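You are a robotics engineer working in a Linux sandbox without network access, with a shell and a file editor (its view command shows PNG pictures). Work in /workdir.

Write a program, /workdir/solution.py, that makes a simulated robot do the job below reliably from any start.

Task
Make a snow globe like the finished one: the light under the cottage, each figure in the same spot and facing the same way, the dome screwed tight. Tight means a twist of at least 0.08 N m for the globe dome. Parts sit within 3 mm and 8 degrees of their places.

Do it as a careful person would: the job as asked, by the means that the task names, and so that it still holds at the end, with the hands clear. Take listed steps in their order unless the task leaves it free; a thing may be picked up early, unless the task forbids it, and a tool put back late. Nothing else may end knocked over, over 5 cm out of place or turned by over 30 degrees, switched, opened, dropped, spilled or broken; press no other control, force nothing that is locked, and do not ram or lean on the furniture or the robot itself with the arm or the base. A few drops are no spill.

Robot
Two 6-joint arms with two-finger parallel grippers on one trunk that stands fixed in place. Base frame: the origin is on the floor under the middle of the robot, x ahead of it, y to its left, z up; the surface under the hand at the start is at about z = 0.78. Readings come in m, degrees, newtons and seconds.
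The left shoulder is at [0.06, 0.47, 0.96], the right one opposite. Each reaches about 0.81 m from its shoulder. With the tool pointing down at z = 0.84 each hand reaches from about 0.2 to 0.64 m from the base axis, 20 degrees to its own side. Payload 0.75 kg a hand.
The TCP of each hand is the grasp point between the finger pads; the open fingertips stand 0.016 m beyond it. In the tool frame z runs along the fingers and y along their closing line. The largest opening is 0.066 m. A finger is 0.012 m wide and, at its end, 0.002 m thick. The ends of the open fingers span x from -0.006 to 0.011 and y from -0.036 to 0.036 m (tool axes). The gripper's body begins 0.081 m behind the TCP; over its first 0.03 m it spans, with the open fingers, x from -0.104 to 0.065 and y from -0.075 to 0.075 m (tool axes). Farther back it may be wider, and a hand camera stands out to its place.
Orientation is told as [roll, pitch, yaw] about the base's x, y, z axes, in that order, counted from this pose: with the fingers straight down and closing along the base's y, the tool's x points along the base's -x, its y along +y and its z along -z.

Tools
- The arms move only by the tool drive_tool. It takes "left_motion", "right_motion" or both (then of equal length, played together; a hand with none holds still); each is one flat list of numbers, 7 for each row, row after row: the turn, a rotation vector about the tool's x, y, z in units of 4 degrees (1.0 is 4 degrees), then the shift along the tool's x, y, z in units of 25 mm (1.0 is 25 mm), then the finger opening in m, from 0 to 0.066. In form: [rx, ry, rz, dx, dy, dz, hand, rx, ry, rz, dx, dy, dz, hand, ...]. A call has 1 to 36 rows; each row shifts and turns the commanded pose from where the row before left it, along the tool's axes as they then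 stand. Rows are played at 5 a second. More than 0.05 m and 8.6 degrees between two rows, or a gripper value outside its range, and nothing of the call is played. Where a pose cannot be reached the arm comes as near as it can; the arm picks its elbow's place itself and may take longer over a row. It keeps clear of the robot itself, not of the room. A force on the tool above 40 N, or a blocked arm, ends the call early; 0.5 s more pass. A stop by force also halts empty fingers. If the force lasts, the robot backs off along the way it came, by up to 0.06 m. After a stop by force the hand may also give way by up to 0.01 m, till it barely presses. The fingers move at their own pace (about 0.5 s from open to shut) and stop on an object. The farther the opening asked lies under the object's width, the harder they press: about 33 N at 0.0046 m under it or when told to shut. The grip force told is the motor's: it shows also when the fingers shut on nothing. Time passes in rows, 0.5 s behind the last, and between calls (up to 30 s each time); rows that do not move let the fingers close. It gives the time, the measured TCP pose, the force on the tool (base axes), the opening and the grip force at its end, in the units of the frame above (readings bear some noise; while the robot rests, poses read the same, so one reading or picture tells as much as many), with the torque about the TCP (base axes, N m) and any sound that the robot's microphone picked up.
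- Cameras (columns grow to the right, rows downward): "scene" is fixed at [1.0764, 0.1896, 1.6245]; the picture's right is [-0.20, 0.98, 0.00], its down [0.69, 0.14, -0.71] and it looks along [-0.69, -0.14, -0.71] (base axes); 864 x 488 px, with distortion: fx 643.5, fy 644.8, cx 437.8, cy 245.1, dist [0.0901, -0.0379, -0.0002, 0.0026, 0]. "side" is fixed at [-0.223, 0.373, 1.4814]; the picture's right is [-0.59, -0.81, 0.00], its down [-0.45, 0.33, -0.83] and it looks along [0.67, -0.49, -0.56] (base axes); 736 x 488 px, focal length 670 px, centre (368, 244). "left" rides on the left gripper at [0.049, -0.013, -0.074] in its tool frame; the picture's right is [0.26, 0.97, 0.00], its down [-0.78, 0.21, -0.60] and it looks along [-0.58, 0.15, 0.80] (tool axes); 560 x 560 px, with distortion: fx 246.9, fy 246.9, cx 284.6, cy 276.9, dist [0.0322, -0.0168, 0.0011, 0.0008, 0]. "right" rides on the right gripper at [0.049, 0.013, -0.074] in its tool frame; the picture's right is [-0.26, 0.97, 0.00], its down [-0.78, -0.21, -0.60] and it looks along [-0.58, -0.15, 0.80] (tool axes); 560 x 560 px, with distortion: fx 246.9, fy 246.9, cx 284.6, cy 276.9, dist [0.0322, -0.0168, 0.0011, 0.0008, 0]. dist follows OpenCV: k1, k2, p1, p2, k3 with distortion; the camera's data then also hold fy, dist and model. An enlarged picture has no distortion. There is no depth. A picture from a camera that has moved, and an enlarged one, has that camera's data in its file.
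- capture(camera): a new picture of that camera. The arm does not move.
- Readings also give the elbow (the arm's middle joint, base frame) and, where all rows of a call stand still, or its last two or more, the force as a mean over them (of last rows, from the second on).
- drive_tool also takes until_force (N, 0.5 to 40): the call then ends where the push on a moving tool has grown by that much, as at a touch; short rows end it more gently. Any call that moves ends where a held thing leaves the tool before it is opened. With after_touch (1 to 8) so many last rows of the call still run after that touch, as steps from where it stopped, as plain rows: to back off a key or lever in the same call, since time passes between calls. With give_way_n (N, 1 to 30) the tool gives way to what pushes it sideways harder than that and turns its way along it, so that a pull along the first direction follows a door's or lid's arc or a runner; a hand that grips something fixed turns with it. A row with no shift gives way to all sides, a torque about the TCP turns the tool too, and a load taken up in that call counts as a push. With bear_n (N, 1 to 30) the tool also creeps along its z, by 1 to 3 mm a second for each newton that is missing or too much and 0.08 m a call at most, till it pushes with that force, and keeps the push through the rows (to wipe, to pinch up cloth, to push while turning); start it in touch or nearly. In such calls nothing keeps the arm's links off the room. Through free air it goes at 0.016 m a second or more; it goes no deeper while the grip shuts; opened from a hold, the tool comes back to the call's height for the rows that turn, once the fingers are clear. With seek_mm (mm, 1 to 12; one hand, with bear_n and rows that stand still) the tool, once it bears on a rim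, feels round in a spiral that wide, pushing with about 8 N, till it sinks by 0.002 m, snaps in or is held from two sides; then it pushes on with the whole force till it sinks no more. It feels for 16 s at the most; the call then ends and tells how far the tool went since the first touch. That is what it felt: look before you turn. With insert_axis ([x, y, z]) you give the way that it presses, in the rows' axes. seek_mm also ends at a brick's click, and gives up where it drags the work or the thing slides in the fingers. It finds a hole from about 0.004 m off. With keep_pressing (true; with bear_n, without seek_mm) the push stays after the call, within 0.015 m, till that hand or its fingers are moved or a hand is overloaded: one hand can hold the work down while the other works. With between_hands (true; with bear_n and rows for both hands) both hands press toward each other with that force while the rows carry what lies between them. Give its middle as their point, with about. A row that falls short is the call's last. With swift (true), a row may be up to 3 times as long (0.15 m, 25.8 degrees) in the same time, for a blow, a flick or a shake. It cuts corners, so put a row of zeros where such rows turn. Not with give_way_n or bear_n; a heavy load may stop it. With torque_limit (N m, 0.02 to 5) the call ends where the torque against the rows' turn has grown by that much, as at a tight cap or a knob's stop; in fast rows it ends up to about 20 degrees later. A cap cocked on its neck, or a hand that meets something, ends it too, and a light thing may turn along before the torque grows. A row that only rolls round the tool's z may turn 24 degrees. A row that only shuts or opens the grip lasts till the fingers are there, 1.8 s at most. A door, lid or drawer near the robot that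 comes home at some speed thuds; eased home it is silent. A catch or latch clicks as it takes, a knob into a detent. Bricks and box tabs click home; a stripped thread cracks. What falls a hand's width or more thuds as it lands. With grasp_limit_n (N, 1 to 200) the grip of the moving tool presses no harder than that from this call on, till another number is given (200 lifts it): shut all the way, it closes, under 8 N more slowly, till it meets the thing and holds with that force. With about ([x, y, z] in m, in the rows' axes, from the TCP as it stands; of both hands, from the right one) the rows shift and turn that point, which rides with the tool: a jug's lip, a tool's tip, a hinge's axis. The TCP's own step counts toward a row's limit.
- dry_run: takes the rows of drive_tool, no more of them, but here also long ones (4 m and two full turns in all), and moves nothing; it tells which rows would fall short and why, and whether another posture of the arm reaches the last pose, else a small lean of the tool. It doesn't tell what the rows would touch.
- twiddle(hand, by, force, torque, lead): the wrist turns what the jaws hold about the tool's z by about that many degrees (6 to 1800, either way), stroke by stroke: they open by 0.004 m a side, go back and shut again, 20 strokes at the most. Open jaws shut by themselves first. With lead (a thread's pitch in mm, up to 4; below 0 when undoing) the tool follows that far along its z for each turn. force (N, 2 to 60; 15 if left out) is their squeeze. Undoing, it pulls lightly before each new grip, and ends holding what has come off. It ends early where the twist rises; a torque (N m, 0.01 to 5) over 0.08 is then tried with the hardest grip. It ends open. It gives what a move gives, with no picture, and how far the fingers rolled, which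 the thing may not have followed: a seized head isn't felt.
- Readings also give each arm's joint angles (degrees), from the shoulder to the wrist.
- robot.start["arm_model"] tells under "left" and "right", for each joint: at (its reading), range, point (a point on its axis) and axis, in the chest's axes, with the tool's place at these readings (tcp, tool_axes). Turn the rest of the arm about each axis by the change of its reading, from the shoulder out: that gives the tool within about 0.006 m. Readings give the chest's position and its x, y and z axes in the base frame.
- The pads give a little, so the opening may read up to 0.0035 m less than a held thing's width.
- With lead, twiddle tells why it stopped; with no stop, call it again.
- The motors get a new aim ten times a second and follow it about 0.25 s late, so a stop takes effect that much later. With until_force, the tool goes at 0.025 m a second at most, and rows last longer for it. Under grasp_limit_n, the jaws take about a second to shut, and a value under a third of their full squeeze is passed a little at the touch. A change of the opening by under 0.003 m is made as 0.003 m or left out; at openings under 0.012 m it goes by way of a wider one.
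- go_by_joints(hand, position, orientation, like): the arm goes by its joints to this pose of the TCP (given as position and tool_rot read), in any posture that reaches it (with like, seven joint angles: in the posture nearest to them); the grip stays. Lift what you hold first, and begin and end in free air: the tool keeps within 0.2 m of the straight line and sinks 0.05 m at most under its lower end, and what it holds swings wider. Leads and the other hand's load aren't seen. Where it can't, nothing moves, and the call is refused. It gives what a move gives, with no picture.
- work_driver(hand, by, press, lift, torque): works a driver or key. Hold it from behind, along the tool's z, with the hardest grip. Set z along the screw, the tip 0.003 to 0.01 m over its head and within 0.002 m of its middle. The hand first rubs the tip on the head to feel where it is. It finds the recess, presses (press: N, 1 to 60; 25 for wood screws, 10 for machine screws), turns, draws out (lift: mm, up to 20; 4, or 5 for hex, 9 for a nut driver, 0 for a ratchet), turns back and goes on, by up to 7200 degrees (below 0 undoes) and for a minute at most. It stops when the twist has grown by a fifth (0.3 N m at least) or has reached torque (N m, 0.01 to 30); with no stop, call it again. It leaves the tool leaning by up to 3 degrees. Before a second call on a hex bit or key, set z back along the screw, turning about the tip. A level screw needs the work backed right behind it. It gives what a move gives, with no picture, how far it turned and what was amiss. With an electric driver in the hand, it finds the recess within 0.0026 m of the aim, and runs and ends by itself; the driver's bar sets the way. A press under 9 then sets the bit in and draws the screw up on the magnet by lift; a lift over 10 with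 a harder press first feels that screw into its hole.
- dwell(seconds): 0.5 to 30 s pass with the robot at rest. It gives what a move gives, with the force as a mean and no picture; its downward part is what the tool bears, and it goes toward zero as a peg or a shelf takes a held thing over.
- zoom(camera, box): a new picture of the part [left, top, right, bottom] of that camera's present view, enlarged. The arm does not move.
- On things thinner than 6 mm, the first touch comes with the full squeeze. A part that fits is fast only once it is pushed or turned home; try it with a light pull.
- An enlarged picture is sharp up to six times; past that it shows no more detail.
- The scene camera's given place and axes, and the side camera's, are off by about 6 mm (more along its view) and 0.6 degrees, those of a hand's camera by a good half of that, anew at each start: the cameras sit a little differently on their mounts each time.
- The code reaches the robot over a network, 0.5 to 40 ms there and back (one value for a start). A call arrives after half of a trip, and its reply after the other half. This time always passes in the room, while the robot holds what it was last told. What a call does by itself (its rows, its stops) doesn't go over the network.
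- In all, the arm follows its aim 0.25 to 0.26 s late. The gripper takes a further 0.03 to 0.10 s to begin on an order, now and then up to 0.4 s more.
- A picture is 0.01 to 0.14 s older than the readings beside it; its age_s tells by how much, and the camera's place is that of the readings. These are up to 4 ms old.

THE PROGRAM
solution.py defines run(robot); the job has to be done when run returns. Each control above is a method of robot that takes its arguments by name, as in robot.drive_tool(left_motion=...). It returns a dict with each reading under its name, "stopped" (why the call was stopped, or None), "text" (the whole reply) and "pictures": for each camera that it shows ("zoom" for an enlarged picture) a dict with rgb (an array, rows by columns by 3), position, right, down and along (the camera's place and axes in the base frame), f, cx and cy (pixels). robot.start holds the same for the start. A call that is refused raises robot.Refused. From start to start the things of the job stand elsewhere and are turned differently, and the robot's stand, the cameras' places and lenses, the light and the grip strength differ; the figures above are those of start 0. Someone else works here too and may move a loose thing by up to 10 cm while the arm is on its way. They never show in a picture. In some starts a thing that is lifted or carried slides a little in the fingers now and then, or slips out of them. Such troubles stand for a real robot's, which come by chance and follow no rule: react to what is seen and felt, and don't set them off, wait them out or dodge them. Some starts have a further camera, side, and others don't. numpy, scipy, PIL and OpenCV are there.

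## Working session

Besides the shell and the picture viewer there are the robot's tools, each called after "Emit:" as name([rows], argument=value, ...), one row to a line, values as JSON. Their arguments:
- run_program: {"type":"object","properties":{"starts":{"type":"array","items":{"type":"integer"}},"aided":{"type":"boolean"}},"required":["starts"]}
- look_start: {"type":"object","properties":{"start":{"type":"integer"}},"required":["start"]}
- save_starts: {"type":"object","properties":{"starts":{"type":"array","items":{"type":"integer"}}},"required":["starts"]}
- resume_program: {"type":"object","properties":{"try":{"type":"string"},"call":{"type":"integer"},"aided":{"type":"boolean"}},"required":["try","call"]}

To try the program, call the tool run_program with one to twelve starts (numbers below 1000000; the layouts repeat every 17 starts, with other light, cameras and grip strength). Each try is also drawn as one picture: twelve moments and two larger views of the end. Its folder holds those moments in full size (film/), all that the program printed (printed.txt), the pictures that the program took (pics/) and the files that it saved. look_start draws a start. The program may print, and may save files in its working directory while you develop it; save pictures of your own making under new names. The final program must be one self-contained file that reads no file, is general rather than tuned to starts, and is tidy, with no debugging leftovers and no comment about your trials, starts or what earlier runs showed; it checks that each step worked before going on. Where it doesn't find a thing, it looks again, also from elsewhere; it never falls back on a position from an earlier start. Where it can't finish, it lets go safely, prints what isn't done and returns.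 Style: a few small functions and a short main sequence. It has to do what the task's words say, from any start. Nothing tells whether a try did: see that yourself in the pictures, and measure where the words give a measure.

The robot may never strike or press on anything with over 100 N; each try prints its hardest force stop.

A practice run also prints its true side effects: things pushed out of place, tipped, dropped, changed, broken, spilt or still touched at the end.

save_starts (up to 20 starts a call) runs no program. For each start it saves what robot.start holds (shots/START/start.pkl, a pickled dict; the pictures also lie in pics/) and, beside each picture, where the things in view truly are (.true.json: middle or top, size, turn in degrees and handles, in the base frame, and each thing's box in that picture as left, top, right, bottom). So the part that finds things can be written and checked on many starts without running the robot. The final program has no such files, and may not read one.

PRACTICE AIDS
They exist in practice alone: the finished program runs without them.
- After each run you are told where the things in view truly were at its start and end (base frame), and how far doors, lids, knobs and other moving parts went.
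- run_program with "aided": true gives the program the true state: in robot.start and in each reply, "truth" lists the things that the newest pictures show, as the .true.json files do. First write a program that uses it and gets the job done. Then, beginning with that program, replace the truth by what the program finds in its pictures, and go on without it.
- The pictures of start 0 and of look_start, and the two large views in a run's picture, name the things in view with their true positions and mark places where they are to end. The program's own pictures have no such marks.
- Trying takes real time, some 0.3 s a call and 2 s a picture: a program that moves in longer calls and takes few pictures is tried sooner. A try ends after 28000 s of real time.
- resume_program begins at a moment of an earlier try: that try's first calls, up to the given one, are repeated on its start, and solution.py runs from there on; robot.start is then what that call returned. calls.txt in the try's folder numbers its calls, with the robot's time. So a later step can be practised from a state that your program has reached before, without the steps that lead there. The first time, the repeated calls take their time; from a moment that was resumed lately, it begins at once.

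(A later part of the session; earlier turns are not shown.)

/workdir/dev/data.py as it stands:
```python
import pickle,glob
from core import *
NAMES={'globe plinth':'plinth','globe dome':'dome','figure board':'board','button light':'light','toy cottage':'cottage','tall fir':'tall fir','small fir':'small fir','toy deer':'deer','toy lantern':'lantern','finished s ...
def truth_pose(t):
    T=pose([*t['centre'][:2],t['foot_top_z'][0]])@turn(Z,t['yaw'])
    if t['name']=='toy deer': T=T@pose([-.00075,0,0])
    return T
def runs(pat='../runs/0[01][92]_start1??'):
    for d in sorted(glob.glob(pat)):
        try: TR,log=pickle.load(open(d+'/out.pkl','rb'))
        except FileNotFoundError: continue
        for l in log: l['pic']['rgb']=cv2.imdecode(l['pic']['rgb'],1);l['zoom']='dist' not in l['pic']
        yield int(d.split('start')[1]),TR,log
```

```bash
cd /workdir; cat src/f_bench.py src/g_skills.py src/h_main.py; cat dev/harness.py
```

```text
# ---------------------------------------------------------------- what is where

PARKED = {"left": np.array([10.0, -105, 105, 0, 75, 0]), "right": np.array([-15.0, -105, 105, 0, 75, 0])}


class Bench:
    """The two arms, and the shapes and poses of the things on the table."""

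    def __init__(self, robot):
        self.robot = robot
        self.arms = [Arm(robot, side) for side in PARKED]
        self.shapes, self.things, self.seated = dict(SHAPES), {}, []

    def seat(self, name):
        return self.things["plinth"] @ pose(np.array(SEATS[name]) * MM)

    def take_in(self, name):
        """Count a part as seated; from now on it belongs to the plinth's shape."""
        pieces = [(colour, np.add(corners, SEATS[name])) for colour, corners in SHAPES[name].pieces]
        self.shapes["plinth"] = Shape(*self.shapes["plinth"].pieces, *pieces, spacing=1.5)
        self.things.pop(name, None)
        self.seated.append(name)

    def room(self, without=None):
        things = {name: T for name, T in self.things.items() if name != without}
        domed = {"dome": 0, "sample": 25 * MM, **({"plinth": 25 * MM} if "dome" in self.seated else {})}
        return Room([(self.shapes[name], T) for name, T in things.items()]
                    + [(GLASS, T @ pose(domed[name] * Z)) for name, T in things.items() if name in domed])

    def screens(self, name, T, eye):
        """The other things that may hide some of a thing at pose T from the eye."""
        ray, near = place(T, self.shapes[name].middle) - eye, []
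        for other, U in self.things.items():
            to_other = place(U, self.shapes[other].middle) - eye
            aside = to_other - ray * np.clip(to_other @ ray / (ray @ ray), 0, 1)
            if other != name and norm(aside) < self.shapes[name].radius + self.shapes[other].radius:
                near.append((self.shapes[other], U))
        return near

    def park(self):
        for arm in self.arms:
            if abs(arm.joints - PARKED[arm.side]).max() > 8:
                travel(arm, self.room(), PARKED[arm.side])


# ---------------------------------------------------------------- searching the table

AREA = np.dstack(np.broadcast_arrays(*np.ogrid[0.17:0.69:0.002, -0.66:0.42:0.002], TABLE))
BOARD_HOLES = np.array([(0, 35), (0, -35), (55, -35), (-55, 35)]) * MM


def patch(name):
    """The points of a thing that bear its telling colour."""
    shape, colour = SHAPES[name], KINDS[name].colour
    return shape.points[(shape.colours == colour) & (shape.points[:, 2] > 0.1 * (colour == "gold"))]


def blobs(view, name):
    """The points at which the thing's telling colour stands out, the strongest first."""
    spots, sigma = AREA + Z * patch(name)[:, 2].mean(), 0.7 * patch(name).std(0).mean() / (2 * MM)
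    tint = view.sample(view.tint(KINDS[name].colour), spots)
    near, wide = (cv2.GaussianBlur(tint, (0, 0), s) for s in (sigma, 3 * sigma))
    heat = near[..., 0] * norm(near - wide, axis=2).clip(max=1)
    peaks = (heat == cv2.dilate(heat, np.ones((9, 9)))) & (heat > 0.02)
    return spots[peaks][np.argsort(-heat[peaks])]


def ray_at(eye, point, z):
    return eye + (point - eye) * (z - eye[2]) / (point[..., 2:] - eye[2])


def settle(bench, name, T, eye):
    """Slide a thing along the line of sight onto what bears it."""
    corners = place(T, SHAPES[name].corners)
    foot = np.r_[corners[corners[:, 2] < corners[:, 2].min() + 2 * MM, :2].mean(0), corners[:, 2].min()]
    pegged = name not in RIMS and T[2, 2] > 0.9
    for base, rise, bears in (("plinth", 36, lambda p: norm(p) < 48 * MM),
                              ("board", 6, lambda p: pegged and norm(BOARD_HOLES - p, axis=1).min() < 4.5 * MM),
                              ("board", 16, lambda p: (abs(p) < [0.083, 0.061]).all())):
        there = ray_at(eye, foot, TABLE + rise * MM)
        if KINDS[name].lying and base in bench.things and bears(place(inv(bench.things[base]), there)[:2]):
            return pose(there - foot) @ T
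    return pose(ray_at(eye, foot, TABLE) - foot) @ T


def in_line(name, poses, eye, spot):
    """The poses, moved over the table until the thing's telling colour is in line with the spot."""
    marks = np.array(poses)[:, :3] @ np.r_[patch(name).mean(0), 1]
    return [pose(ray_at(eye, spot, mark[2]) - mark) @ T for T, mark in zip(poses, marks)]


def unexplained(bench, eye, spots):
    """Those of the spots whose colour does not come from a thing that is known already."""
    for name, T in bench.things.items():
        hides = lambda shape, U: shape.hides(place(inv(U), eye), place(inv(U), ray_at(eye, spots, spots[:, 2:] - 15 * MM)))
        taken = hides(SHAPES[name], T) & (name != "board")
        if name == "sample":
            taken |= hides(GLASS, raised(T, 25 * MM))
        if name == "plinth":
            taken &= norm(ray_at(eye, spots, TABLE + 36 * MM) - T[:3, 3], axis=1) > 0.06
            for part in bench.seated:
                taken |= hides(SHAPES[part], bench.seat(part))
        spots = spots[~taken]
    return spots


def examine(bench, name, view, poses, reach):
    """The share of a thing that is seen at its best fit near these poses, and that fit."""
    shape, grain = bench.shapes[name], KINDS[name].grain
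    colours, T = match(view, shape, poses, grid(reach, 0.7 * grain), grain)
    T = settle(bench, name, T, view.eye)
    others = bench.screens(name, T, view.eye)
    T, share = refine(view, shape, T, (15, 15, 15, 0.5, 0.5, 6), 1.4 * grain, others)
    in_view = view.shows(shape.outline(T, view.eye, others)[0]).sum() / len(shape.outline(T, view.eye)[0])
    return share * min(1.6 * in_view, 1) * min(colours / 0.35, 1) + 0.04 * (T[2, 2] > 0.9), settle(bench, name, T, view.eye)


def find(bench, name, view, look):
    """Search a wide view for a thing, and make sure of it in an enlarged picture."""
    shape, (_, grain, yaws, lying), eye = bench.shapes[name], KINDS[name], view.eye
    spots = unexplained(bench, eye, blobs(view, name))[:6 if name in ("plinth", "board") else 30]
    upright = [resting(name, np.zeros(2), TABLE, yaw=yaw) for yaw in yaws]
    fallen = [resting(name, np.zeros(2), TABLE, way, yaw) for way in lying for yaw in range(0, 360, 10)]
    reach = 1.2 * patch(name).std(0).max() + 8 * MM
    step, fits = max(1.4 * grain, reach / 10), [(0, None)]
    for poses in filter(None, (upright, fallen)):
        rough = [match(view, shape, in_line(name, poses[::2], eye, spot), grid(reach, step), step) for spot in spots]
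        fits += [examine(bench, name, view, [spun(name, T, a) for a in (0, -5, 5, -10, 10)], 1.5 * step)
                 for _, T in sorted(rough, key=first)[-6:]]
        if max(fits, key=first)[0] > 0.55:
            break
    for share, T in sorted(fits, key=first)[:-4:-1]:
        if share > 0.2:
            close, spot = look(place(T, shape.corners), 20 * MM), place(T, patch(name).mean(0))
            groups = [[T]] + [in_line(name, poses[k:k + 6], eye, spot) for poses in (upright, fallen) for k in range(0, len(poses), 6)]
            share, T = max((examine(bench, name, close, group, 4 * grain) for group in groups), key=first)
            if share > (0.44 if lying else 0.28):
                return facing(close, T) if name == "cottage" else T
    return None


def viewpoints(bench):
    """Wide views of the table, each with its way to enlarge: the scene camera's, then the hands' from several places."""
    scene = View(bench.robot.start["pictures"]["scene"])
    zoom = lambda points, margin: enlarged(bench.robot, "scene", scene, points, margin)
    tiles = [tile[::5, ::5].reshape(-1, 3) for strip in np.array_split(AREA, 2) for tile in np.array_split(strip, 3, 1)]
    pictures = [zoom(np.vstack(tiles), 1.0)] + [zoom(tile, 30 * MM) for tile in tiles]
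    yield pasted(pictures, scene.size, 2.2), lambda points, margin: View(zoom(points, margin))
    for arm, ys in zip(bench.arms, [(0.2, 0.05), (-0.15, -0.35)]):
        for y in ys if not arm.load else ():
            spot = np.array([0.36, y, 1.03])
            travel(arm, bench.room(), inverse(arm.shoulder, tool_pose(spot, heading(spot - arm.shoulder), 30))[0])
            yield arm.look(spot[None], 1.0), arm.look
        bench.park()


def survey(bench):
    """Bring the places of all things up to date."""
    bench.park()
    view = View(bench.robot.capture(camera="scene")["pictures"]["scene"])
    wanted = [name for name in KINDS if name not in [*bench.seated, *(arm.load for arm in bench.arms)]
              and not still_there(bench, name, view)]
    for name in wanted:
        bench.things.pop(name, None)
    for view, look in viewpoints(bench) if wanted else ():
        for name in wanted:
            T = None if name in bench.things else find(bench, name, view, look)
            if T is not None:
                bench.things[name] = T
        if all(name in bench.things for name in wanted):
            break


def still_there(bench, name, view):
    if name not in bench.things:
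        return False
    T, grain = bench.things[name], 1.4 * KINDS[name].grain
    return match(view, bench.shapes[name], [T], grid(4 * MM, MM), grain, bench.screens(name, T, view.eye))[0] > 0.5


# ---------------------------------------------------------------- close looks

def sight(bench, arm, name, reach, spread=(5, 5, 2, 0.8, 0.8, 4)):
    """Fit a resting thing in the hand's camera, and bring the arm's reckoning into line with it."""
    shape, grain, T = bench.shapes[name], KINDS[name].grain, bench.things[name]
    view = arm.look(np.vstack([place(U, s.corners) for s, U in [(shape, T), *arm.screens()[1:]]]), reach + 4 * MM)
    others = arm.screens() + bench.screens(name, T, view.eye)
    poses = [spun(name, T, a) for a in ((0, -4, 4, -8, 8) if reach > 10 * MM else [0])]
    found = match(view, shape, poses, grid(reach, min(grain, reach / 4)), grain, others)[1]
    found, share = refine(view, shape, found, spread, 1.4 * grain, others)
    if share < 0.25:
        del bench.things[name]
        raise Trouble(f"the {name} is not where it was")
    if arm.load:
        check_hold(arm, view, [(fingers(arm.gap), arm.tool), (shape, found)])
    camera = inv(arm.tool) @ view.frame
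    if name == "cottage":
        found = facing(view, found)
    if name in ("plinth", "board") and share > 0.5:
        found = arm.calibrate(found)
    slip = (T - found)[:3, 3] * [1, 1, 0]
    if norm(slip) < 15 * MM or not arm.ready:
        arm.shoulder += slip
        found = pose(slip) @ found
    bench.things[name] = found
    view.frame = arm.tool @ camera
    if T[:3, 0] @ found[:3, 0] < 0:
        raise Trouble(f"the {name} faces the other way")
    return view


def check_hold(arm, view, others):
    """Fit the held part anew, as it may have slid or turned between the fingers."""
    shape, tool = SHAPES[arm.load], arm.tool
    T, pad = tool @ arm.held, tool @ pose(np.array([3, 0, 11]) * MM)
    poses = [pad @ turn(Y, a) @ inv(pad) @ T for a in range(-24, 25, 4)]
    slid = match(view, shape, poses, grid(10 * MM, MM, tool[:3, 0], tool[:3, 2]), MM, others)[1]
    ray = unit(place(T, shape.middle) - view.eye)
    starts = [pose(d * MM * ray) @ U for U in (T, slid) for d in (0, -3, 3)]
    fits = [refine(view, shape, U, (2, 2, 2, 3, 3, 3), 1.5 * MM, others) for U in starts]
    moved = lambda U: norm(place(U, shape.corners) - place(T, shape.corners), axis=1).max()
    found, share = max(fits, key=lambda fit: fit[1] - min(12 * moved(fit[0]), 0.08))
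    if share < 0.15:
        raise Trouble(f"the {arm.load} is not seen between the fingers")
    arm.held = inv(tool) @ (facing(view, found) if arm.load == "cottage" else found)


def is_home(name, T, seat):
    """Whether a part at pose T sits in its seat."""
    off = inv(seat) @ T
    return norm(off[:3, 3]) < 2 * MM and angle(off[:3, 2], Z) < 4 and (name in ROUND or angle(off[:3, 0], X) < 6)


def check_seat(bench, arm, name):
    """See whether a part that was let go sits in its place."""
    view, seat = sight(bench, arm, "plinth", 6 * MM), bench.seat(name)
    others = arm.screens() + [(bench.shapes["plinth"], bench.things["plinth"])]
    T, share = refine(view, SHAPES[name], seat, (2, 2, 2, 3, 3, 3), 1.5 * MM, others)
    if share < 0.3 or not is_home(name, facing(view, T) if name == "cottage" else T, seat):
        raise Trouble(f"the {name} does not sit in its place")


def prepare(bench, arm):
    """Before an arm's first job, calibrate its camera and joints over a big, flat thing."""
    name = "board" if arm.side == "left" and "board" in bench.things else "plinth"
    centre = place(bench.things[name], SHAPES[name].middle)
    tools = np.array([tool_pose(centre + height * Z, heading(centre - arm.shoulder), lean)
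                      for height in ((0.2,) if "dome" in bench.seated else (0.12, 0.15)) for lean in range(12, 50, 4)])
    cost = strain(arm, bench.room(), tools, WIDEST, [0]) + 0.1 * np.arange(len(tools))
    travel(arm, bench.room(), inverse(arm.shoulder, tools[cost.argmin()])[0].clip(*LIMITS))
    arm.find_fingers()
    sight(bench, arm, name, 50 * MM, (15, 15, 15, 5, 5, 5))
    sight(bench, arm, name, 8 * MM, (5, 5, 5, 2, 2, 4))
    arm.ready = True


# ---------------------------------------------------------------- moving parts

SQUEEZE = 20


def hover(bench, arm, T):
    travel(arm, bench.room(), inverse(arm.shoulder, raised(T, RISE + 20 * MM * (arm.load == "dome")))[0].clip(*LIMITS))


def pick(bench, name, move):
    """Take a part with the planned grasp and lift it."""
    arm = move.arm
    target = lambda height: raised(bench.things[name], height) @ move.grasp
    bench.things[name] = move.start
    arm.opening = min(move.width + 30 * MM, WIDEST)
    hover(bench, arm, target(0))
    sight(bench, arm, name, 22 * MM)
    arm.opening = move.width + PLAY
    arm.glide(target(RISE))
    arm.alight(target(15 * MM), 2 * MM, tries=2)
    sight(bench, arm, name, 4 * MM)
    arm.alight(target(0), MM, tries=4, hop=5 * MM)
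    arm.grip(0, grasp_limit_n=SQUEEZE)
    T = bench.things.pop(name)
    if not -5 * MM < arm.gap - move.width < 3 * MM:
        raise Trouble(f"the fingers did not close on the {name}")
    arm.load, arm.held = name, inv(arm.tool) @ T
    arm.glide(raised(arm.tool, 14 * MM), pace=0.08)
    arm.glide(raised(arm.tool, RISE - 14 * MM), pace=0.3)


def let_go(arm):
    """Open the fingers a little and lift them clear."""
    arm.relax()
    arm.load = None
    arm.grip(arm.gap + PLAY + MM)
    arm.glide(raised(arm.tool, 20 * MM), pace=0.2)


def set_down(bench, arm, goal):
    """Stand or lay the held part on the table."""
    target = lambda height: raised(goal, height) @ inv(arm.held)
    hover(bench, arm, target(0))
    arm.alight(target(14 * MM), 2 * MM, tries=2)
    check_hold(arm, arm.look(place(arm.tool @ arm.held, SHAPES[arm.load].corners), 10 * MM), arm.screens()[:1])
    arm.alight(target(6 * MM), 2 * MM, tries=1)
    arm.glide(target(-5 * MM), pace=0.05)
    bench.things[arm.load] = goal
    let_go(arm)
    arm.glide(raised(arm.tool, RISE - 20 * MM))


def insert(bench, arm, goal):
    """Put the held part into its place on the plinth, pecking until it goes in."""
    name, rim, spin = arm.load, RIMS.get(arm.load, 9.5) * MM, inv(bench.seat(arm.load)) @ goal
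    target = lambda height: raised(bench.seat(name), height) @ spin @ inv(arm.held)
    height = lambda: (inv(bench.seat(name)) @ arm.tool @ arm.held)[2, 3]
    hover(bench, arm, target(0))
    sight(bench, arm, "plinth", 25 * MM)
    if angle(arm.tool[:3, 1], target(0)[:3, 1]) > 45:
        raise Trouble(f"the {name} is held the wrong way round")
    for above in (RISE + 5 * MM, 45 * MM, rim + 6 * MM)[name != "dome":]:
        arm.alight(target(above), 1.5 * MM, tries=2)
        sight(bench, arm, "plinth", 4 * MM)
    for _ in range(14):
        arm.alight(target(rim + 2.5 * MM), 0.7 * MM, tries=3, hop=4 * MM)
        arm.glide(target(rim - 7 * MM), pace=0.08)
        sight(bench, arm, "plinth", 4 * MM)
        if height() < rim - 2 * MM:
            break
    else:
        raise Trouble(f"the {name} does not go into its place")
    if name != "dome":
        arm.glide(raised(arm.tool, -height() - 4 * MM), pace=0.08)
    let_go(arm)
    arm.grip(min(arm.opening + 20 * MM, WIDEST) if name in ("cottage", "dome") else arm.opening)
    if name != "dome":
        check_seat(bench, arm, name)
    bench.take_in(name)
    arm.glide(raised(arm.tool, RISE - 20 * MM))


def recover(bench, arm):
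    """After trouble, get the hand clear, with what it holds if that is still there."""
    if arm.load is None or arm.gap < 3 * MM or "left the tool" in (arm.reply["stopped"] or ""):
        arm.load = None
        arm.grip(arm.opening or arm.gap + PLAY)
    arm.glide(raised(arm.tool, np.clip(TABLE + 0.26 - arm.tool[2, 3], 0, RISE)), pace=0.3)


# ---------------------------------------------------------------- screwing the dome

PITCH, TWIST_STEP = 4 * MM, 12


def stroke(bench, height):
    """The arm, the grasp on the dome's knob and the range of yaws that give the longest turn."""
    room, knob, options = bench.room("plinth"), raised(bench.seat("dome"), height), []
    for arm, lean in itertools.product(bench.arms, (0, 6, 12, 18, 24, 30)):
        grasp = grasp_pose(0, 127, 0, lean, across=0)
        yaws = heading(knob[:3, 3] - arm.shoulder) - heading(knob[:, 0]) + np.arange(150, -151, -TWIST_STEP)
        tools = np.array([knob @ turn(Z, yaw) @ grasp for yaw in yaws])
        yaws = yaws[np.isfinite(strain(arm, room, tools, 42 * MM, (0, 0.2)))]
        yaws = max(np.split(yaws, np.flatnonzero(np.diff(yaws) < -1.5 * TWIST_STEP) + 1), key=len)
        options.append((min(len(yaws), 12) - lean / 4 + len(yaws) / 100, arm, grasp, yaws))
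    return max(options, key=first)[1:]


def screw(bench):
    """Turn the dome down in strokes until the plinth follows it, which takes well over the twist that is asked."""
    height = 6.5 * MM
    arm, grasp, yaws = stroke(bench, height)
    if len(yaws) < 4:
        raise Trouble("neither hand can turn the dome")
    if not arm.ready:
        prepare(bench, arm)
    start = heading(bench.things["plinth"][:, 0])
    target = lambda yaw, above=0: pose(bench.seat("dome")[:3, 3] + (height + above) * Z) @ turn(Z, start + yaw) @ grasp
    arm.opening = 50 * MM
    travel(arm, bench.room(), inverse(arm.shoulder, target(yaws[0], 20 * MM))[0])
    sight(bench, arm, "plinth", 25 * MM)
    for _ in range(1000 // TWIST_STEP // (len(yaws) - 1) + 1):
        arm.alight(target(yaws[0]), 1.2 * MM, tries=3)
        sight(bench, arm, "plinth", 5 * MM)
        arm.alight(target(yaws[0]), 1.2 * MM, tries=2)
        arm.grip(0, grasp_limit_n=SQUEEZE)
        if abs(arm.gap - 25 * MM) > 4 * MM:
            raise Trouble("the fingers did not close on the dome's knob")
        before, twists = bench.things["plinth"], []
        for yaw in yaws[1:]:
            height = max(height - PITCH * TWIST_STEP / 360, 0)
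            arm.glide(target(yaw, -3 * MM), pace=0.5)
            twists.append(-arm.tool[:3, 2] @ arm.reply[arm.side + "_torque"])
            if height < 2.5 * MM or twists[-1] - np.median(twists) > 0.06:
                sight(bench, arm, "plinth", 11 * MM, (5, 5, 2, 1, 1, 10))
                if angle(before[:3, 0], bench.things["plinth"][:3, 0]) > 5:
                    let_go(arm)
                    return
        arm.relax()
        arm.grip(50 * MM)
        arm.glide(*[target(yaw, 2 * MM) for yaw in yaws[::-1]], pace=1)
    raise Trouble("the dome does not get tight")


# ---------------------------------------------------------------- the job

ORDER = ["light", "cottage", "deer", "small fir", "lantern", "tall fir", "dome"]


def bring(bench, name, attempt):
    """Make one move towards getting a part into its place."""
    arm = next((arm for arm in bench.arms if arm.load), None)
    for needed in ["plinth"] + [name] * (arm is None):
        if needed not in bench.things:
            raise Trouble(f"the {needed} is nowhere to be seen")
    if arm:
        goal = easiest(arm, bench.room(), [bench.seat(name)]) if attempt % 3 else None
        final = goal is not None
        goal = goal if final else easiest(arm, bench.room(), relays(bench.room(), name))
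    else:
        move = plan(bench.arms, bench.room(name), name, bench.things[name], bench.seat(name))
        arm, goal, final = move.arm, move.goal, move.final
    try:
        if not arm.load:
            spin = inv(bench.seat(name)) @ goal
            if not arm.ready:
                prepare(bench, arm)
            pick(bench, name, move)
            goal = bench.seat(name) @ spin if final else goal
        (insert if final else set_down)(bench, arm, goal)
    except Trouble:
        recover(bench, arm)
        raise


def run(robot):
    bench = Bench(robot)
    for name in ORDER:
        for attempt in range(7):
            if name not in bench.seated:
                try:
                    survey(bench)
                    bring(bench, name, attempt)
                except Trouble as trouble:
                    print(trouble)
        if name not in bench.seated:
            return
    screw(bench)
    bench.park()
import sys,os,time,pickle,traceback
import core
from core import *
from data import NAMES,truth_pose
from dv import draw
np.set_printoptions(precision=1,suppress=True,linewidth=200,floatmode='fixed')
F=open('log.txt','w');N=[0];S={'b':None,'fits':[]}
def log(*a):
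    b=S['b'];t=max(x.reply['time'] for x in b.arms) if b else 0
    print(f'{t:5.0f}',*a,file=F,flush=True)
def snap(tag,view,items,others=()):
    N[0]+=1;cv2.imwrite(f'v{N[0]:03d}_{tag.replace(" ","")}.jpg',draw(view,items,others,crop=False,size=560));return N[0]
def truth(r):
    out={}
    for t in r.get('truth',[]):
        if t['name'] in NAMES:
            out[NAMES[t['name']]]=truth_pose(t);S.setdefault('raw',{})[NAMES[t['name']]]=t
    return out
D=np.array([1e3,1e3,1e3,57.3,57.3,57.3])
def wrap(obj,name):
    def deco(fn):
        old=getattr(obj,name);setattr(obj,name,lambda *a,**k:fn(old,*a,**k))
    return deco
@wrap(core.Bench,'__init__')
def _(old,self,robot): old(self,robot);S['b']=self
@wrap(core,'refine')
def _(old,view,shape,T,*a,**k):
    r=old(view,shape,T,*a,**k);S['fits'].append((view,shape,r[0],r[1]));return r
def told(arm,name):
    th=truth(arm.reply)
    if name in th and 'plinth' in th:
        t=S['raw'][name];p=place(inv(th['plinth']),np.array(t['centre']))/MM-SEATS[name]-SHAPES[name].middle/MM
        return f"TRUE rel {p} yaw {(t['yaw']-S['raw']['plinth']['yaw']+180)%360-180:.0f} tilt {t['tilt']} pl {S['raw']['plinth']['centre'][:2]} {S['raw']['plinth']['yaw']}"
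    return ''
@wrap(core,'sight')
def _(old,bench,arm,name,reach,*a):
    S['then']=(arm.tool[:3,3]-S.get('at',0))/MM;S['fits']=[];s0=arm.shoulder.copy();T0=bench.things[name];H=arm.held;T1=lambda:bench.things.get(name,S['fits'][0][2])
    try: return old(bench,arm,name,reach,*a)
    finally:
      if S['fits']:
        v,sh,T,q=S['fits'][0];items=[(sh,T1())];x=''
        if arm.load and len(S['fits'])>1 and 'plinth' in bench.things:
            items.append((SHAPES[arm.load],arm.tool@arm.held));rel=inv(bench.seat(arm.load))@arm.tool@arm.held
            x=f"held {max(f[3] for f in S['fits'][1:]):.2f} moved {norm(step_to(H,arm.held)[:3])/MM:.1f},{norm(step_to(H,arm.held)[3:])*57:.1f} rel {rel[:3,3]/MM} tilt {rel[:2,2]*57}"+(f" yaw {heading(rel[:2,0]):.1f}" if arm.load not in ROUND else '')+f" Fz {arm.reply[arm.side+'_ft_force'][2]} miss {S['miss']} then {S['then']}"
        n=snap(name,v,items)
        log(f' v{n} {name} {q:.2f} shift',(arm.shoulder-s0)[:2]/MM,x or step_to(T0,T1())*D)
@wrap(core,'plan')
def _(old,arms,room,name,*a):
    t=time.time();m=old(arms,room,name,*a);l=[np.degrees(np.arctan2(-T[2,0],-T[2,2])) for T in(m.start@m.grasp,m.goal@m.grasp)]
    log('==',name,m.arm.side,'lean',np.round(l),'w',m.width,'from',m.start[:3,3].round(3).tolist(),'to','seat' if m.final else m.goal[:3,3].round(3).tolist(),f'{time.time()-t:.1f}s');return m
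@wrap(core,'prepare')
def _(old,bench,arm): old(bench,arm);log(' prepared',arm.side,'cam',arm.camera_shift/MM,'off',arm.offsets,'sh',(arm.shoulder-arm.base)/MM)
@wrap(core.Arm,'find_fingers')
def _(old,arm):
    S['fits']=[];old(arm);f=S['fits'];log(' fingers',*[f'{T[:3,3]/MM} {q:.2f}' for _,_,T,q in f[-3:]],'rival',max([q for _,_,T,q in f if norm(T[:3,3]+arm.camera_shift)>3*MM],default=0).round(2))
@wrap(core.Arm,'grip')
def _(old,arm,opening,**k):
    old(arm,opening,**k)
    if opening==0: log(' gap',round(arm.gap/MM,1),'F',arm.reply[arm.side+'_finger_force'],'miss',S.get('miss'),'trim',arm.trim/MM)
@wrap(core.Arm,'alight')
def _(old,arm,T,*a,**k): old(arm,T,*a,**k);S['miss']=(arm.tool-T)[:3,3]/MM;S['at']=arm.tool[:3,3]-arm.shoulder;S['at']=arm.tool[:3,3]
@wrap(core.Arm,'note')
def _(old,arm,r):
    old(arm,r)
    if S['b']:
        for l in r.get('text','').split('\n'):
            if 'sound' in l or 'heard' in l or l.startswith('stopped'): log(' !!',l[:200])
@wrap(core,'let_go')
def _(old,arm):
    name=arm.load;x=told(arm,name) if name else '';old(arm)
    if name and x: log(' before letting go',x);log(' after',told(arm,name))
@wrap(core,'check_seat')
def _(old,bench,arm,name):
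    try: old(bench,arm,name)
    finally:
        v,sh,T,q=S['fits'][-1]
        if sh is SHAPES[name]: o=inv(bench.seat(name))@T;log(f' v{snap("seat"+name,v,[(sh,T)])} SEAT {name} {q:.2f}',o[:3,3]/MM,f'tilt {angle(o[:3,2],Z):.1f} yaw {heading(o[:,0]):.1f}')
@wrap(core,'find')
def _(old,bench,name,view,look):
    S['ex']=[];T=old(bench,name,view,look);best=max([e for e in S['ex'] if e[0] is not view] or S['ex'] or [None],key=lambda e:e and e[1])
    if best: N[0]+=1;cv2.imwrite(f'v{N[0]:03d}_find{name.replace(" ","")}.jpg',draw(best[0],[(bench.shapes[name],best[2])],size=400))
    x=f"{name[:3]} {'MISS' if T is None else ''}{best[1]*100 if best else 0:.0f}"
    if T is not None: x+=f' {T[0,3]:.3f},{T[1,3]:.3f},{(T[2,3]-TABLE)/MM:.0f}'+(f' y{heading(T[:,0]):.0f}' if name not in ROUND else '')+(f' tilt{angle(T[:3,2],Z):.0f}' if T[2,2]<.99 else '')
    S['found'].append(x);return T
@wrap(core,'examine')
def _(old,bench,name,view,*a): r=old(bench,name,view,*a);S['ex'].append((view,*r));return r
@wrap(core,'survey')
def _(old,bench):
    S['found']=[]
    try: old(bench)
    finally:
        if S['found']: log('SURVEY',f'v{N[0]}',' | '.join(S['found']))
@wrap(core.Arm,'glide')
def _(old,arm,*a,**k):
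    old(arm,*a,**k)
    if k.get('pace')==.5: S.setdefault('tw',[]).append(round(float(-arm.tool[:3,2]@arm.reply[arm.side+'_torque'])*100))
    elif S.get('tw'): log(' twists',S['tw'],'Fz',arm.reply[arm.side+'_ft_force'][2]);S['tw']=[]
def final(robot):
    r=robot.capture(camera='scene');th=truth(r)
    if 'plinth' not in th: return
    o=[]
    for n in ORDER:
        if n in th:
            t=S['raw'][n];p=place(inv(th['plinth']),np.array(t['centre']))/MM-SEATS[n]-SHAPES[n].middle/MM;y=(t['yaw']-S['raw']['plinth']['yaw']+180)%360-180
            o.append(n[:3]+(' ok' if norm(p)<2.2 and t['tilt']<4 and (n in ROUND or abs(y)<4) else f" BAD {p} yaw {y:.0f} tilt {t['tilt']}"))
    log('FINAL',*o,'plinth',S['raw']['plinth']['centre'][:2],S['raw']['plinth']['yaw'])
# ---- dumps and checkpoints
import copy
S['calls']=0;S['holds']=[];S['lags']=[]
class Counting:
    def __init__(s,r): s.r=r;s.start=r.start;s.Refused=r.Refused
    def __getattr__(s,k):
        def f(**a):
            S['calls']+=1;r=getattr(s.r,k)(**a)
            if k=='zoom': S['pic']=r['pictures']['zoom']
            return r
        return f
@wrap(core,'check_hold')
def _(old,arm,view,others):
    d=dict(load=arm.load,png=cv2.imencode('.jpg',S['pic']['rgb'],[1,97])[1],pic={k:v for k,v in S['pic'].items() if k!='rgb'},frame=view.frame.copy(),tool=arm.tool,held=arm.held,gap=arm.gap,
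           plinth=others[1][1] if len(others)>1 else None,seated=list(S['b'].seated),truth=arm.reply.get('truth'),n=N[0]+1)
    S['holds'].append(d);old(arm,view,others);d['after']=arm.held
@wrap(core.Arm,'follow')
def _(old,arm,path,*a,**k):
    before=arm.read.copy();old(arm,path,*a,**k);S['lags'].append((arm.side,arm.load,arm.aim.copy(),arm.read.copy(),arm.way.copy(),before,arm.reply[arm.side+'_ft_force']))
def checkpoint(bench,tag):
    st=dict(things=copy.deepcopy(bench.things),seated=list(bench.seated),arms=[{k:copy.deepcopy(v) for k,v in vars(a).items() if k not in('robot','lens')} for a in bench.arms],calls=S['calls'])
    for a in st['arms']: a['reply']={k:v for k,v in a['reply'].items() if k!='pictures'}
    pickle.dump(st,open(f"cp{S['calls']}.pkl",'wb'));log('CP',S['calls'],tag)
@wrap(core,'survey')
def _(old,bench): checkpoint(bench,'survey');old(bench)
@wrap(core,'screw')
def _(old,bench,*a): checkpoint(bench,'screw');return old(bench,*a)
def resume(robot,folder,call):
    """make the next Bench take over the state at that checkpoint"""
    import dv
    robot.start['pictures']={c:dv.load(f'/workdir/runs/{folder}/pics/000_{c}') for c in('scene','left','right')}
    robot.start.setdefault('arm_model',pickle.load(open('/workdir/shots/0/start.pkl','rb'))['arm_model'])
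    S['calls']=call;f=f'/workdir/runs/{folder}/cp{call}.pkl'
    if not os.path.exists(f): return
    st=pickle.load(open(f,'rb'))
    @wrap(core.Bench,'__init__')
    def _(old,self,robot):
        old(self,robot)
        for n in st['seated']: self.take_in(n)
        self.things=st['things']
        for a,d in zip(self.arms,st['arms']): vars(a).update(d)
def run(robot,main=None):
    import builtins
    core.print=lambda *a:(log('PRINT',*a),builtins.print(*a))
    try: (main or core.run)(Counting(robot))
    except Exception: log(traceback.format_exc());raise
    finally:
        if S.get('tw'): log(' twists',S['tw'])
        pickle.dump((S['holds'],S['lags']),open('dump.pkl','wb'))
    final(robot);log('END')
```

```bash
cd /workdir; cat solution.py; ls runs | tail -30; tail -n 30 runs/024_start103/log.txt | cut -c1-260; cat dev/last.sh; ls dev
```

```text
import sys
sys.path.insert(0,'/workdir/dev')
import harness
from harness import *
def main(robot):
    b=Bench(robot)
    for n in ORDER: b.take_in(n)
    b.things['sample']=pose([.395,-.512,.78]);b.things['board']=pose([.336,.043,.78])@turn(Z,89);b.things['plinth']=pose([.454,-.132,.78])@turn(Z,-91)
    arm,grasp,yaws=stroke(b,.0065);arm.shoulder+=[.025,-.006,0];prepare(b,arm)
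    height=.0065;start=heading(b.things['plinth'][:,0])
    target=lambda yaw,above=0: pose(b.seat("dome")[:3,3]+(height+above)*Z)@turn(Z,start+yaw)@grasp
    arm.opening=.05;travel(arm,b.room(),inverse(arm.shoulder,target(yaws[0],.02))[0]);sight(b,arm,'plinth',.025)
    arm.alight(target(yaws[0]),.0012,tries=3);sight(b,arm,'plinth',.005);arm.alight(target(yaws[0]),.0012,tries=2)
    def tell(tag):
        r=arm.reply;truth(r);d,p=S['raw']['dome'],S['raw']['plinth']
        log(tag,'F',r['right_ft_force'],'M',r['right_torque'],'off',(arm.tool-target(0))[:3,3]/MM,'tilt',arm.tool[:2,2]*57,'dome',d['yaw'],d['tilt'],d['centre'],'pl',p['yaw'],p['tilt'],p['centre'])
    tell('open');arm.grip(0,grasp_limit_n=20);tell('shut');log('CALL',S['calls'])
    for k,yaw in enumerate(yaws[1:13]):
        height-=PITCH*12/360
        arm.glide(target(yaw,-.003 if k<6 else -.009),pace=.51);tell(k)
def run(robot):
    resume(robot,'024_start103',369);harness.run(robot,main)
010_start102
011_start102
012_start103
012_start104
012_start105
012_start106
012_start107
012_start108
012_start110
012_start113
012_start114
012_start116
012_start117
012_start118
013_start106
014_start106
015_start106
016_start106
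017_start106
018_start106
019_start106
020_start103
021_start103
022_start103
023_start102
023_start103
023_start117
024_start103
025_start103
026_start103
  724  v86 plinth 0.48 shift [-0.4  0.3] held 0.68 moved 0.5,0.1 rel [-0.9  0.5 91.5] tilt [-0.6  0.0] Fz 7.5 miss [ 1.0 -0.1  1.3] then [0.0 0.0 0.0]
  733  v87 plinth 0.42 shift [0.5 0.3] held 0.64 moved 0.3,0.2 rel [ 0.8 -1.2 44.8] tilt [-0.1  0.2] Fz 3.9 miss [-0.5 -0.9 -0.2] then [0.0 0.0 0.0]
  736  v88 plinth 0.37 shift [-0.1  0.4] held 0.55 moved 0.5,0.0 rel [ 0.3  0.1 18.4] tilt [-0.2  0.0] Fz 5.8 miss [0.4 0.1 0.2] then [0.0 0.0 0.0]
  746  v89 plinth 0.41 shift [ 0.3 -0.1] held 0.45 moved 1.6,0.9 rel [ 0.2 -0.1  6.9] tilt [ 0.1 -0.1] Fz 9.3 miss [-0.2  0.5 -0.1] then [-0.5  0.3 -6.2]
  751  before letting go TRUE rel [-0.0  0.0  6.5] yaw 83 tilt 0 pl [0.429, -0.126] -92.0
  751  after TRUE rel [-0.0  0.0  6.5] yaw 83 tilt 0 pl [0.429, -0.126] -92.0
  762  v90 plinth 0.35 shift [-2.3  0.7] [ 0.0  0.0 -0.2 -0.1 -0.6 -0.4]
  767  v91 plinth 0.33 shift [0.1 0.2] [ 0.0  0.0  0.3  0.1 -0.2 -0.0]
  772  gap 24.8 F 19.3 miss [ 0.3  0.1 -1.8] trim [0.9 1.7 2.1]
  790  v92 plinth 0.19 shift [0.0 0.0] [-1.7  0.7  3.6  0.5  0.8  5.3]
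  790 Traceback (most recent call last):
  File "/workdir/dev/harness.py", line 110, in run
    try: core.run(robot)
         ~~~~~~~~^^^^^^^
  File "/workdir/dev/core.py", line 1150, in run
    screw(bench)
    ~~~~~^^^^^^^
  File "/workdir/dev/core.py", line 1097, in screw
    sight(bench, arm, "plinth", 11 * MM, (5, 5, 2, 1, 1, 10))
    ~~~~~^^^^^^^^^^^^^^^^^^^^^^^^^^^^^^^^^^^^^^^^^^^^^^^^^^^^
  File "/workdir/dev/harness.py", line 22, in <lambda>
    old=getattr(obj,name);setattr(obj,name,lambda *a,**k:fn(old,*a,**k))
                                                         ~~^^^^^^^^^^^^
  File "/workdir/dev/harness.py", line 38, in _
    try: return old(bench,arm,name,reach,*a)
                ~~~^^^^^^^^^^^^^^^^^^^^^^^^^
  File "/workdir/dev/core.py", line 900, in sight
    raise Trouble(f"the {name} is not where it was")
core.Trouble: the plinth is not where it was

#!/bin/bash
# show the logs of the last run batch
cd /workdir; n=$(ls runs | tail -1 | cut -d_ -f1)
for d in runs/${n}_*; do echo "#### $d"; sed 's/  */ /g; s/-0\.0\b/0/g; s/\[ /[/g' $d/log.txt | grep -E "${1:-.}" | cut -c1-${2:-220}; done
__pycache__
build.py
cam0.py
col.pkl
collect.py
core.py
data.py
dv.py
ed.py
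emu.py
ex.py
harness.py
kin.pkl
last.sh
lib0.py
m1.png
m3.png
mont.py
shapes0.py
sol_aided.py
sv.py
t1.py
t10.py
t11.py
t12.py
t13.py
t14.py
t15.py
t16.py
t17.py
t18.py
t2.py
t3.py
t4.py
t5.py
t6.py
t7.py
t8.py
t9.py
truth.txt
v.png
```

```bash
cd /workdir; cat runs/019_start106/printed.txt | tail -n 80 | cut -c1-220; ls runs/019_start106 | head -20
```

```text
calls.txt
film
film.png
log.txt
pics
printed.txt
solution.py
v01_plinth.png
v02_plinth.png
v03_dome.png
v04_dome.png
v05_inhand.png
v06_botha.png
v07_bothb.png
v08_bothc.png
v09_bothd.png
```

```bash
cd /workdir; cat runs/019_start106/log.txt | cut -c1-200 | tail -n 90; tail -n 40 runs/019_start106/solution.py; tail -n 25 runs/024_start103/calls.txt | cut -c1-250
```

```text
camera [1.68 6.04 0.30]
plinth 0.7154327198006897 [ 2.63  1.44  0.12 -0.03  0.02 -1.38] [ 0.00  0.23  0.10  0.46 -1.55  0.04]
plinth 0.7005159748917905 [-0.27 -0.81 -0.20  0.18 -0.09  0.09] [ 0.00  0.20  0.10  0.39 -1.36  0.02]
seen 0.5098748558383 [ 1.70 -2.15  1.56]
seen 0.5131533404654138 [ 1.64 -2.07  1.45]
at [-0.03 -0.89 -0.17 -0.50  0.18  0.09] trim [-0.05 -1.05  0.55]
gap 0.0245 33.0
inhand 0.51 [-0.22  0.95 -0.24  0.02 -0.02 -1.19] 0.0245
 both a 0.56 0.64 rel [-3.20 -3.54 64.93] tilt [-0.65  1.15]
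 both b 0.61 0.57 rel [ 0.25 -1.03 43.38] tilt [0.34 0.68]
 both c 0.61 0.58 rel [ 0.38  0.32 41.04] tilt [0.47 0.46]
 both d 0.67 0.49 rel [ 0.15 -0.23 31.85] tilt [ 0.21 -0.37]
   TRUTH released [('plinth', [0.38, -0.177, 0.798], -93.0, 0), ('dome', [0.38, -0.177, 0.882], 152.0, 0)]
gap 0.0248 22.7 [0.22, -0.5, -0.01] [([0.38, -0.177, 0.798], -93.0, 0), ([0.38, -0.177, 0.882], 152.0, 0)]
-140 lag 0.57 z 0.9512 [-6.6, -5.4, 1.0] [0.1, -0.39, 0.07] [([0.38, -0.177, 0.798], -94.0, 0), ([0.38, -0.177, 0.882], 132.0, 0)] []
-120 lag 0.31 z 0.9509 [-7.9, -7.7, 0.2] [0.5, -0.23, 0.04] [([0.381, -0.177, 0.798], -94.0, 0), ([0.381, -0.177, 0.881], 112.0, 0)] []
-100 lag 0.49 z 0.9507 [-2.0, -2.1, 3.5] [0.06, -0.08, 0.05] [([0.381, -0.178, 0.798], -94.0, 0), ([0.381, -0.178, 0.881], 92.0, 0)] []
-80 lag 0.43 z 0.9506 [-1.3, -1.2, 3.2] [0.05, -0.02, 0.04] [([0.38, -0.178, 0.798], -95.0, 0), ([0.38, -0.178, 0.881], 72.0, 0)] []
-60 lag 0.46 z 0.9503 [1.4, 1.4, 7.0] [-0.13, 0.07, 0.06] [([0.38, -0.178, 0.798], -95.0, 0), ([0.38, -0.178, 0.881], 52.0, 0)] []
-40 lag 0.36 z 0.9498 [5.1, 3.4, 10.2] [-0.12, 0.14, 0.08] [([0.38, -0.178, 0.798], -95.0, 0), ([0.38, -0.178, 0.88], 32.0, 0)] []
-20 lag 0.57 z 0.9496 [-0.6, -1.0, 5.8] [-0.18, 0.13, 0.05] [([0.38, -0.178, 0.798], -95.0, 0), ([0.38, -0.178, 0.88], 13.0, 0)] []
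0 lag 0.43 z 0.9494 [0.3, 0.0, 6.1] [-0.25, 0.11, 0.01] [([0.38, -0.178, 0.798], -95.0, 0), ([0.38, -0.178, 0.88], -7.0, 0)] []
20 lag 0.27 z 0.9491 [4.5, 1.9, 8.5] [-0.14, 0.36, 0.05] [([0.38, -0.178, 0.798], -94.0, 0), ([0.38, -0.178, 0.88], -27.0, 0)] []
40 lag 0.08 z 0.9488 [2.7, 0.7, 7.8] [0.16, 0.11, 0.04] [([0.38, -0.178, 0.798], -95.0, 0), ([0.38, -0.178, 0.879], -48.0, 0)] []
60 lag 0.4 z 0.9487 [-2.5, -4.0, 5.3] [0.22, -0.11, 0.04] [([0.38, -0.178, 0.798], -95.0, 0), ([0.38, -0.178, 0.879], -67.0, 0)] []
80 lag 0.2 z 0.9487 [-2.8, -2.9, 4.1] [0.23, -0.27, 0.08] [([0.38, -0.178, 0.798], -95.0, 0), ([0.38, -0.177, 0.879], -87.0, 0)] []
100 lag 0.21 z 0.9483 [2.4, 1.8, 8.0] [0.16, -0.22, 0.07] [([0.38, -0.177, 0.798], -95.0, 0), ([0.38, -0.177, 0.879], -107.0, 0)] []
120 lag 0.11 z 0.9481 [-1.4, -1.3, 7.2] [0.0, -0.13, 0.1] [([0.38, -0.177, 0.798], -95.0, 0), ([0.38, -0.177, 0.879], -127.0, 0)] []
140 lag 0.4 z 0.9475 [-3.2, -2.6, 6.9] [0.28, -0.48, 0.06] [([0.38, -0.177, 0.798], -96.0, 0), ([0.38, -0.177, 0.879], -147.0, 0)] []
160 lag 0.23 z 0.9473 [-2.4, -1.3, 7.8] [0.19, -0.51, 0.1] [([0.38, -0.177, 0.798], -96.0, 0), ([0.38, -0.177, 0.878], -167.0, 0)] []
   TRUTH stroke [('plinth', [0.379, -0.177, 0.798], -96.0, 0), ('dome', [0.379, -0.177, 0.878], -167.0, 0)]
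gap 0.0248 23.2 [0.07, 0.16, -0.07] [([0.379, -0.177, 0.798], -96.0, 0), ([0.379, -0.177, 0.878], -167.0, 0)]
-140 lag 0.05 z 0.946 [-0.8, -1.7, 5.0] [0.01, 0.28, 0.06] [([0.379, -0.177, 0.798], -96.0, 0), ([0.379, -0.177, 0.878], 173.0, 0)] []
-120 lag -0.06 z 0.9457 [3.8, 2.2, 8.0] [0.01, 0.26, 0.02] [([0.379, -0.177, 0.798], -96.0, 0), ([0.379, -0.177, 0.878], 153.0, 0)] []
-100 lag -0.39 z 0.9453 [-0.9, -1.3, 6.6] [-0.05, 0.13, 0.03] [([0.379, -0.177, 0.798], -96.0, 0), ([0.379, -0.177, 0.878], 133.0, 0)] []
-80 lag -0.5 z 0.9451 [4.6, 2.7, 7.2] [-0.16, 0.12, 0.02] [([0.379, -0.176, 0.798], -96.0, 0), ([0.379, -0.176, 0.877], 112.0, 0)] []
-60 lag 0.03 z 0.9448 [-4.8, -4.2, 1.1] [0.32, -0.64, 0.05] [([0.379, -0.176, 0.798], -96.0, 0), ([0.379, -0.176, 0.877], 93.0, 0)] []
-40 lag -0.16 z 0.9446 [-5.2, -4.8, 0.9] [0.27, -0.43, 0.04] [([0.379, -0.177, 0.798], -96.0, 0), ([0.379, -0.177, 0.877], 73.0, 0)] []
-20 lag -0.16 z 0.9444 [-2.7, -3.6, 3.5] [0.28, -0.38, 0.04] [([0.379, -0.177, 0.798], -96.0, 0), ([0.379, -0.177, 0.877], 52.0, 0)] []
0 lag -0.15 z 0.9442 [-6.0, -5.9, 1.4] [0.45, -0.38, 0.09] [([0.379, -0.177, 0.798], -96.0, 0), ([0.379, -0.177, 0.876], 32.0, 0)] []
20 lag 0.13 z 0.944 [5.4, 5.1, 8.5] [-0.31, -0.2, 0.08] [([0.379, -0.177, 0.798], -96.0, 0), ([0.379, -0.177, 0.876], 12.0, 0)] []
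40 lag 0.03 z 0.9438 [1.6, -0.4, 5.8] [0.31, -0.12, 0.06] [([0.379, -0.177, 0.798], -97.0, 0), ([0.379, -0.177, 0.876], -8.0, 0)] []
60 lag 0.29 z 0.9435 [6.4, 4.0, 12.9] [-0.13, 0.37, 0.15] [([0.378, -0.176, 0.798], -98.0, 0), ([0.378, -0.176, 0.876], -28.0, 0)] []
80 lag 0.78 z 0.9431 [-3.6, -4.2, 3.1] [0.36, -0.37, 0.31] [([0.378, -0.175, 0.798], -111.0, 0), ([0.378, -0.175, 0.876], -46.0, 0)] []
   TRUTH stroke [('plinth', [0.378, -0.175, 0.798], -111.0, 0), ('dome', [0.378, -0.175, 0.876], -46.0, 0)]
    travel(a,Room(th),inverse(a.shoulder,up(T@G,35))[0])
    T,q=sight(a,'dome',T,.02,spread=(5,5,2,.7,.7,.01));log('seen',q,(T-th['dome'])[:3,3]/MM)
    a.alight(up(T@G,25),1.5*MM);T,q=sight(a,'dome',T,.003,spread=(5,5,2,.7,.7,.01));log('seen',q,(T-th['dome'])[:3,3]/MM)
    a.alight(T@G,1.*MM);log('at',step_to(a.tool,T@G)*[1e3,1e3,1e3,57,57,57],'trim',a.trim/MM)
    H=inv(a.tool)@T
    a.grip(0,grasp_limit_n=30);log('gap',a.gap,a.reply['right_finger_force'])
    a.glide(up(a.tool,50),pace=.2)
    v=a.look(place(a.tool@H,sh.middle),sh.radius+.01);H2,q=inhand(a,'dome',H,v);snap('inhand',v,[(sh,a.tool@H2)],[(fingers(a.gap),a.tool)])
    log('inhand',round(q,2),step_to(H,H2)*[1e3,1e3,1e3,57,57,57],a.gap);H=H2
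    del th['dome']
    c=th['plinth'][:3,3];yaw=heading(c-a.shoulder)
    def goal(mm):
        R=tool_pose([0,0,0],yaw)@H;R=turn(unit(np.cross(R[:3,2],Z)),angle(R[:3,2],Z))@R
        return pose(place(th['plinth'],Z*(25+mm)*MM),R[:3,:3])@inv(H)
    travel(a,Room(th),inverse(a.shoulder,goal(40))[0],place(H,sh.corners[::9]))
    def both_(tag):
        nonlocal H
        v=a.look(place(th['plinth'],Z*.03),.09);o=[(fingers(a.gap),a.tool),(sh,a.tool@H)]
        T=match(v,SHAPES['plinth'],[th['plinth']],grid(8*MM,2*MM),1.5*MM,o)[1]
        T,q=refine(v,SHAPES['plinth'],T,(4,4,3,1.5,1.5,3),2.5*MM,o);th['plinth']=T
        H,q2=inhand(a,'dome',H,v,[(SHAPES['plinth'],T)]);snap('both'+tag,v,[(SHAPES['plinth'],T),(sh,a.tool@H)],o[:1])
        rel=inv(T)@a.tool@H;log(' both',tag,round(q,2),round(q2,2),'rel',rel[:3,3]/MM,'tilt',rel[:2,2]*57)
    both_('a');a.alight(goal(18),1*MM);both_('b');a.alight(goal(15),.7*MM);both_('c')
    a.glide(goal(5),pace=.1);both_('d');a.grip(.04);tr(robot,'released')
    def tt(): return [(t['centre'],t['yaw'],t['tilt']) for t in a.reply['truth'] if t['name'] in('globe dome','globe plinth')]
    D=a.tool@H;top=place(D,Z*.138)
    def at(roll,z=0):
        q=inverse(a.shoulder,tool_pose(top+Z*z*MM,0))[0];q[5]=roll;return q
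    dz=0
    for stroke in range(3):
        a.opening=.042
        a.follow([at(-160,dz+5)]);a.alight(forward(a.shoulder,at(-160,dz)),1*MM)
        a.grip(0,grasp_limit_n=25);log('gap',a.gap,a.reply['right_finger_force'],a.reply['right_torque'],tt())
        y0=tt()[0][1]
        for roll in range(-140,161,20):
            dz=max(dz-4*20/360,-7);aim=a.aim.copy();aim[5]+=20;aim[:5]+=at(0,-4*20/360)[:5]-at(0,0)[:5]
            a.play([aim,aim]);log(roll,'lag',(a.aim-a.read)[5].round(2),'z',a.tool[2,3].round(4),a.reply['right_ft_force'],a.reply['right_torque'],tt(),[l for l in a.reply['text'].split('\n') if 'sound' in l])
            if abs(tt()[0][1]-y0)>12: break
        a.grip(.042);tr(robot,'stroke')
        if abs(tt()[0][1]-y0)>12: break
363 745.9 s drive_tool
364 746.0 s zoom
365 747.7 s drive_tool
366 749.0 s drive_tool
367 751.0 s drive_tool
368 752.4 s drive_tool
369 756.1 s drive_tool
370 761.8 s drive_tool
371 761.8 s zoom
372 764.8 s drive_tool
373 766.8 s drive_tool
374 766.8 s zoom
375 769.4 s drive_tool
376 771.7 s drive_tool
377 773.3 s drive_tool
378 775.0 s drive_tool
379 776.6 s drive_tool
380 778.4 s drive_tool
381 780.3 s drive_tool
382 782.3 s drive_tool
383 784.2 s drive_tool
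384 786.0 s drive_tool
385 787.8 s drive_tool
386 789.5 s drive_tool
387 789.5 s zoom
```

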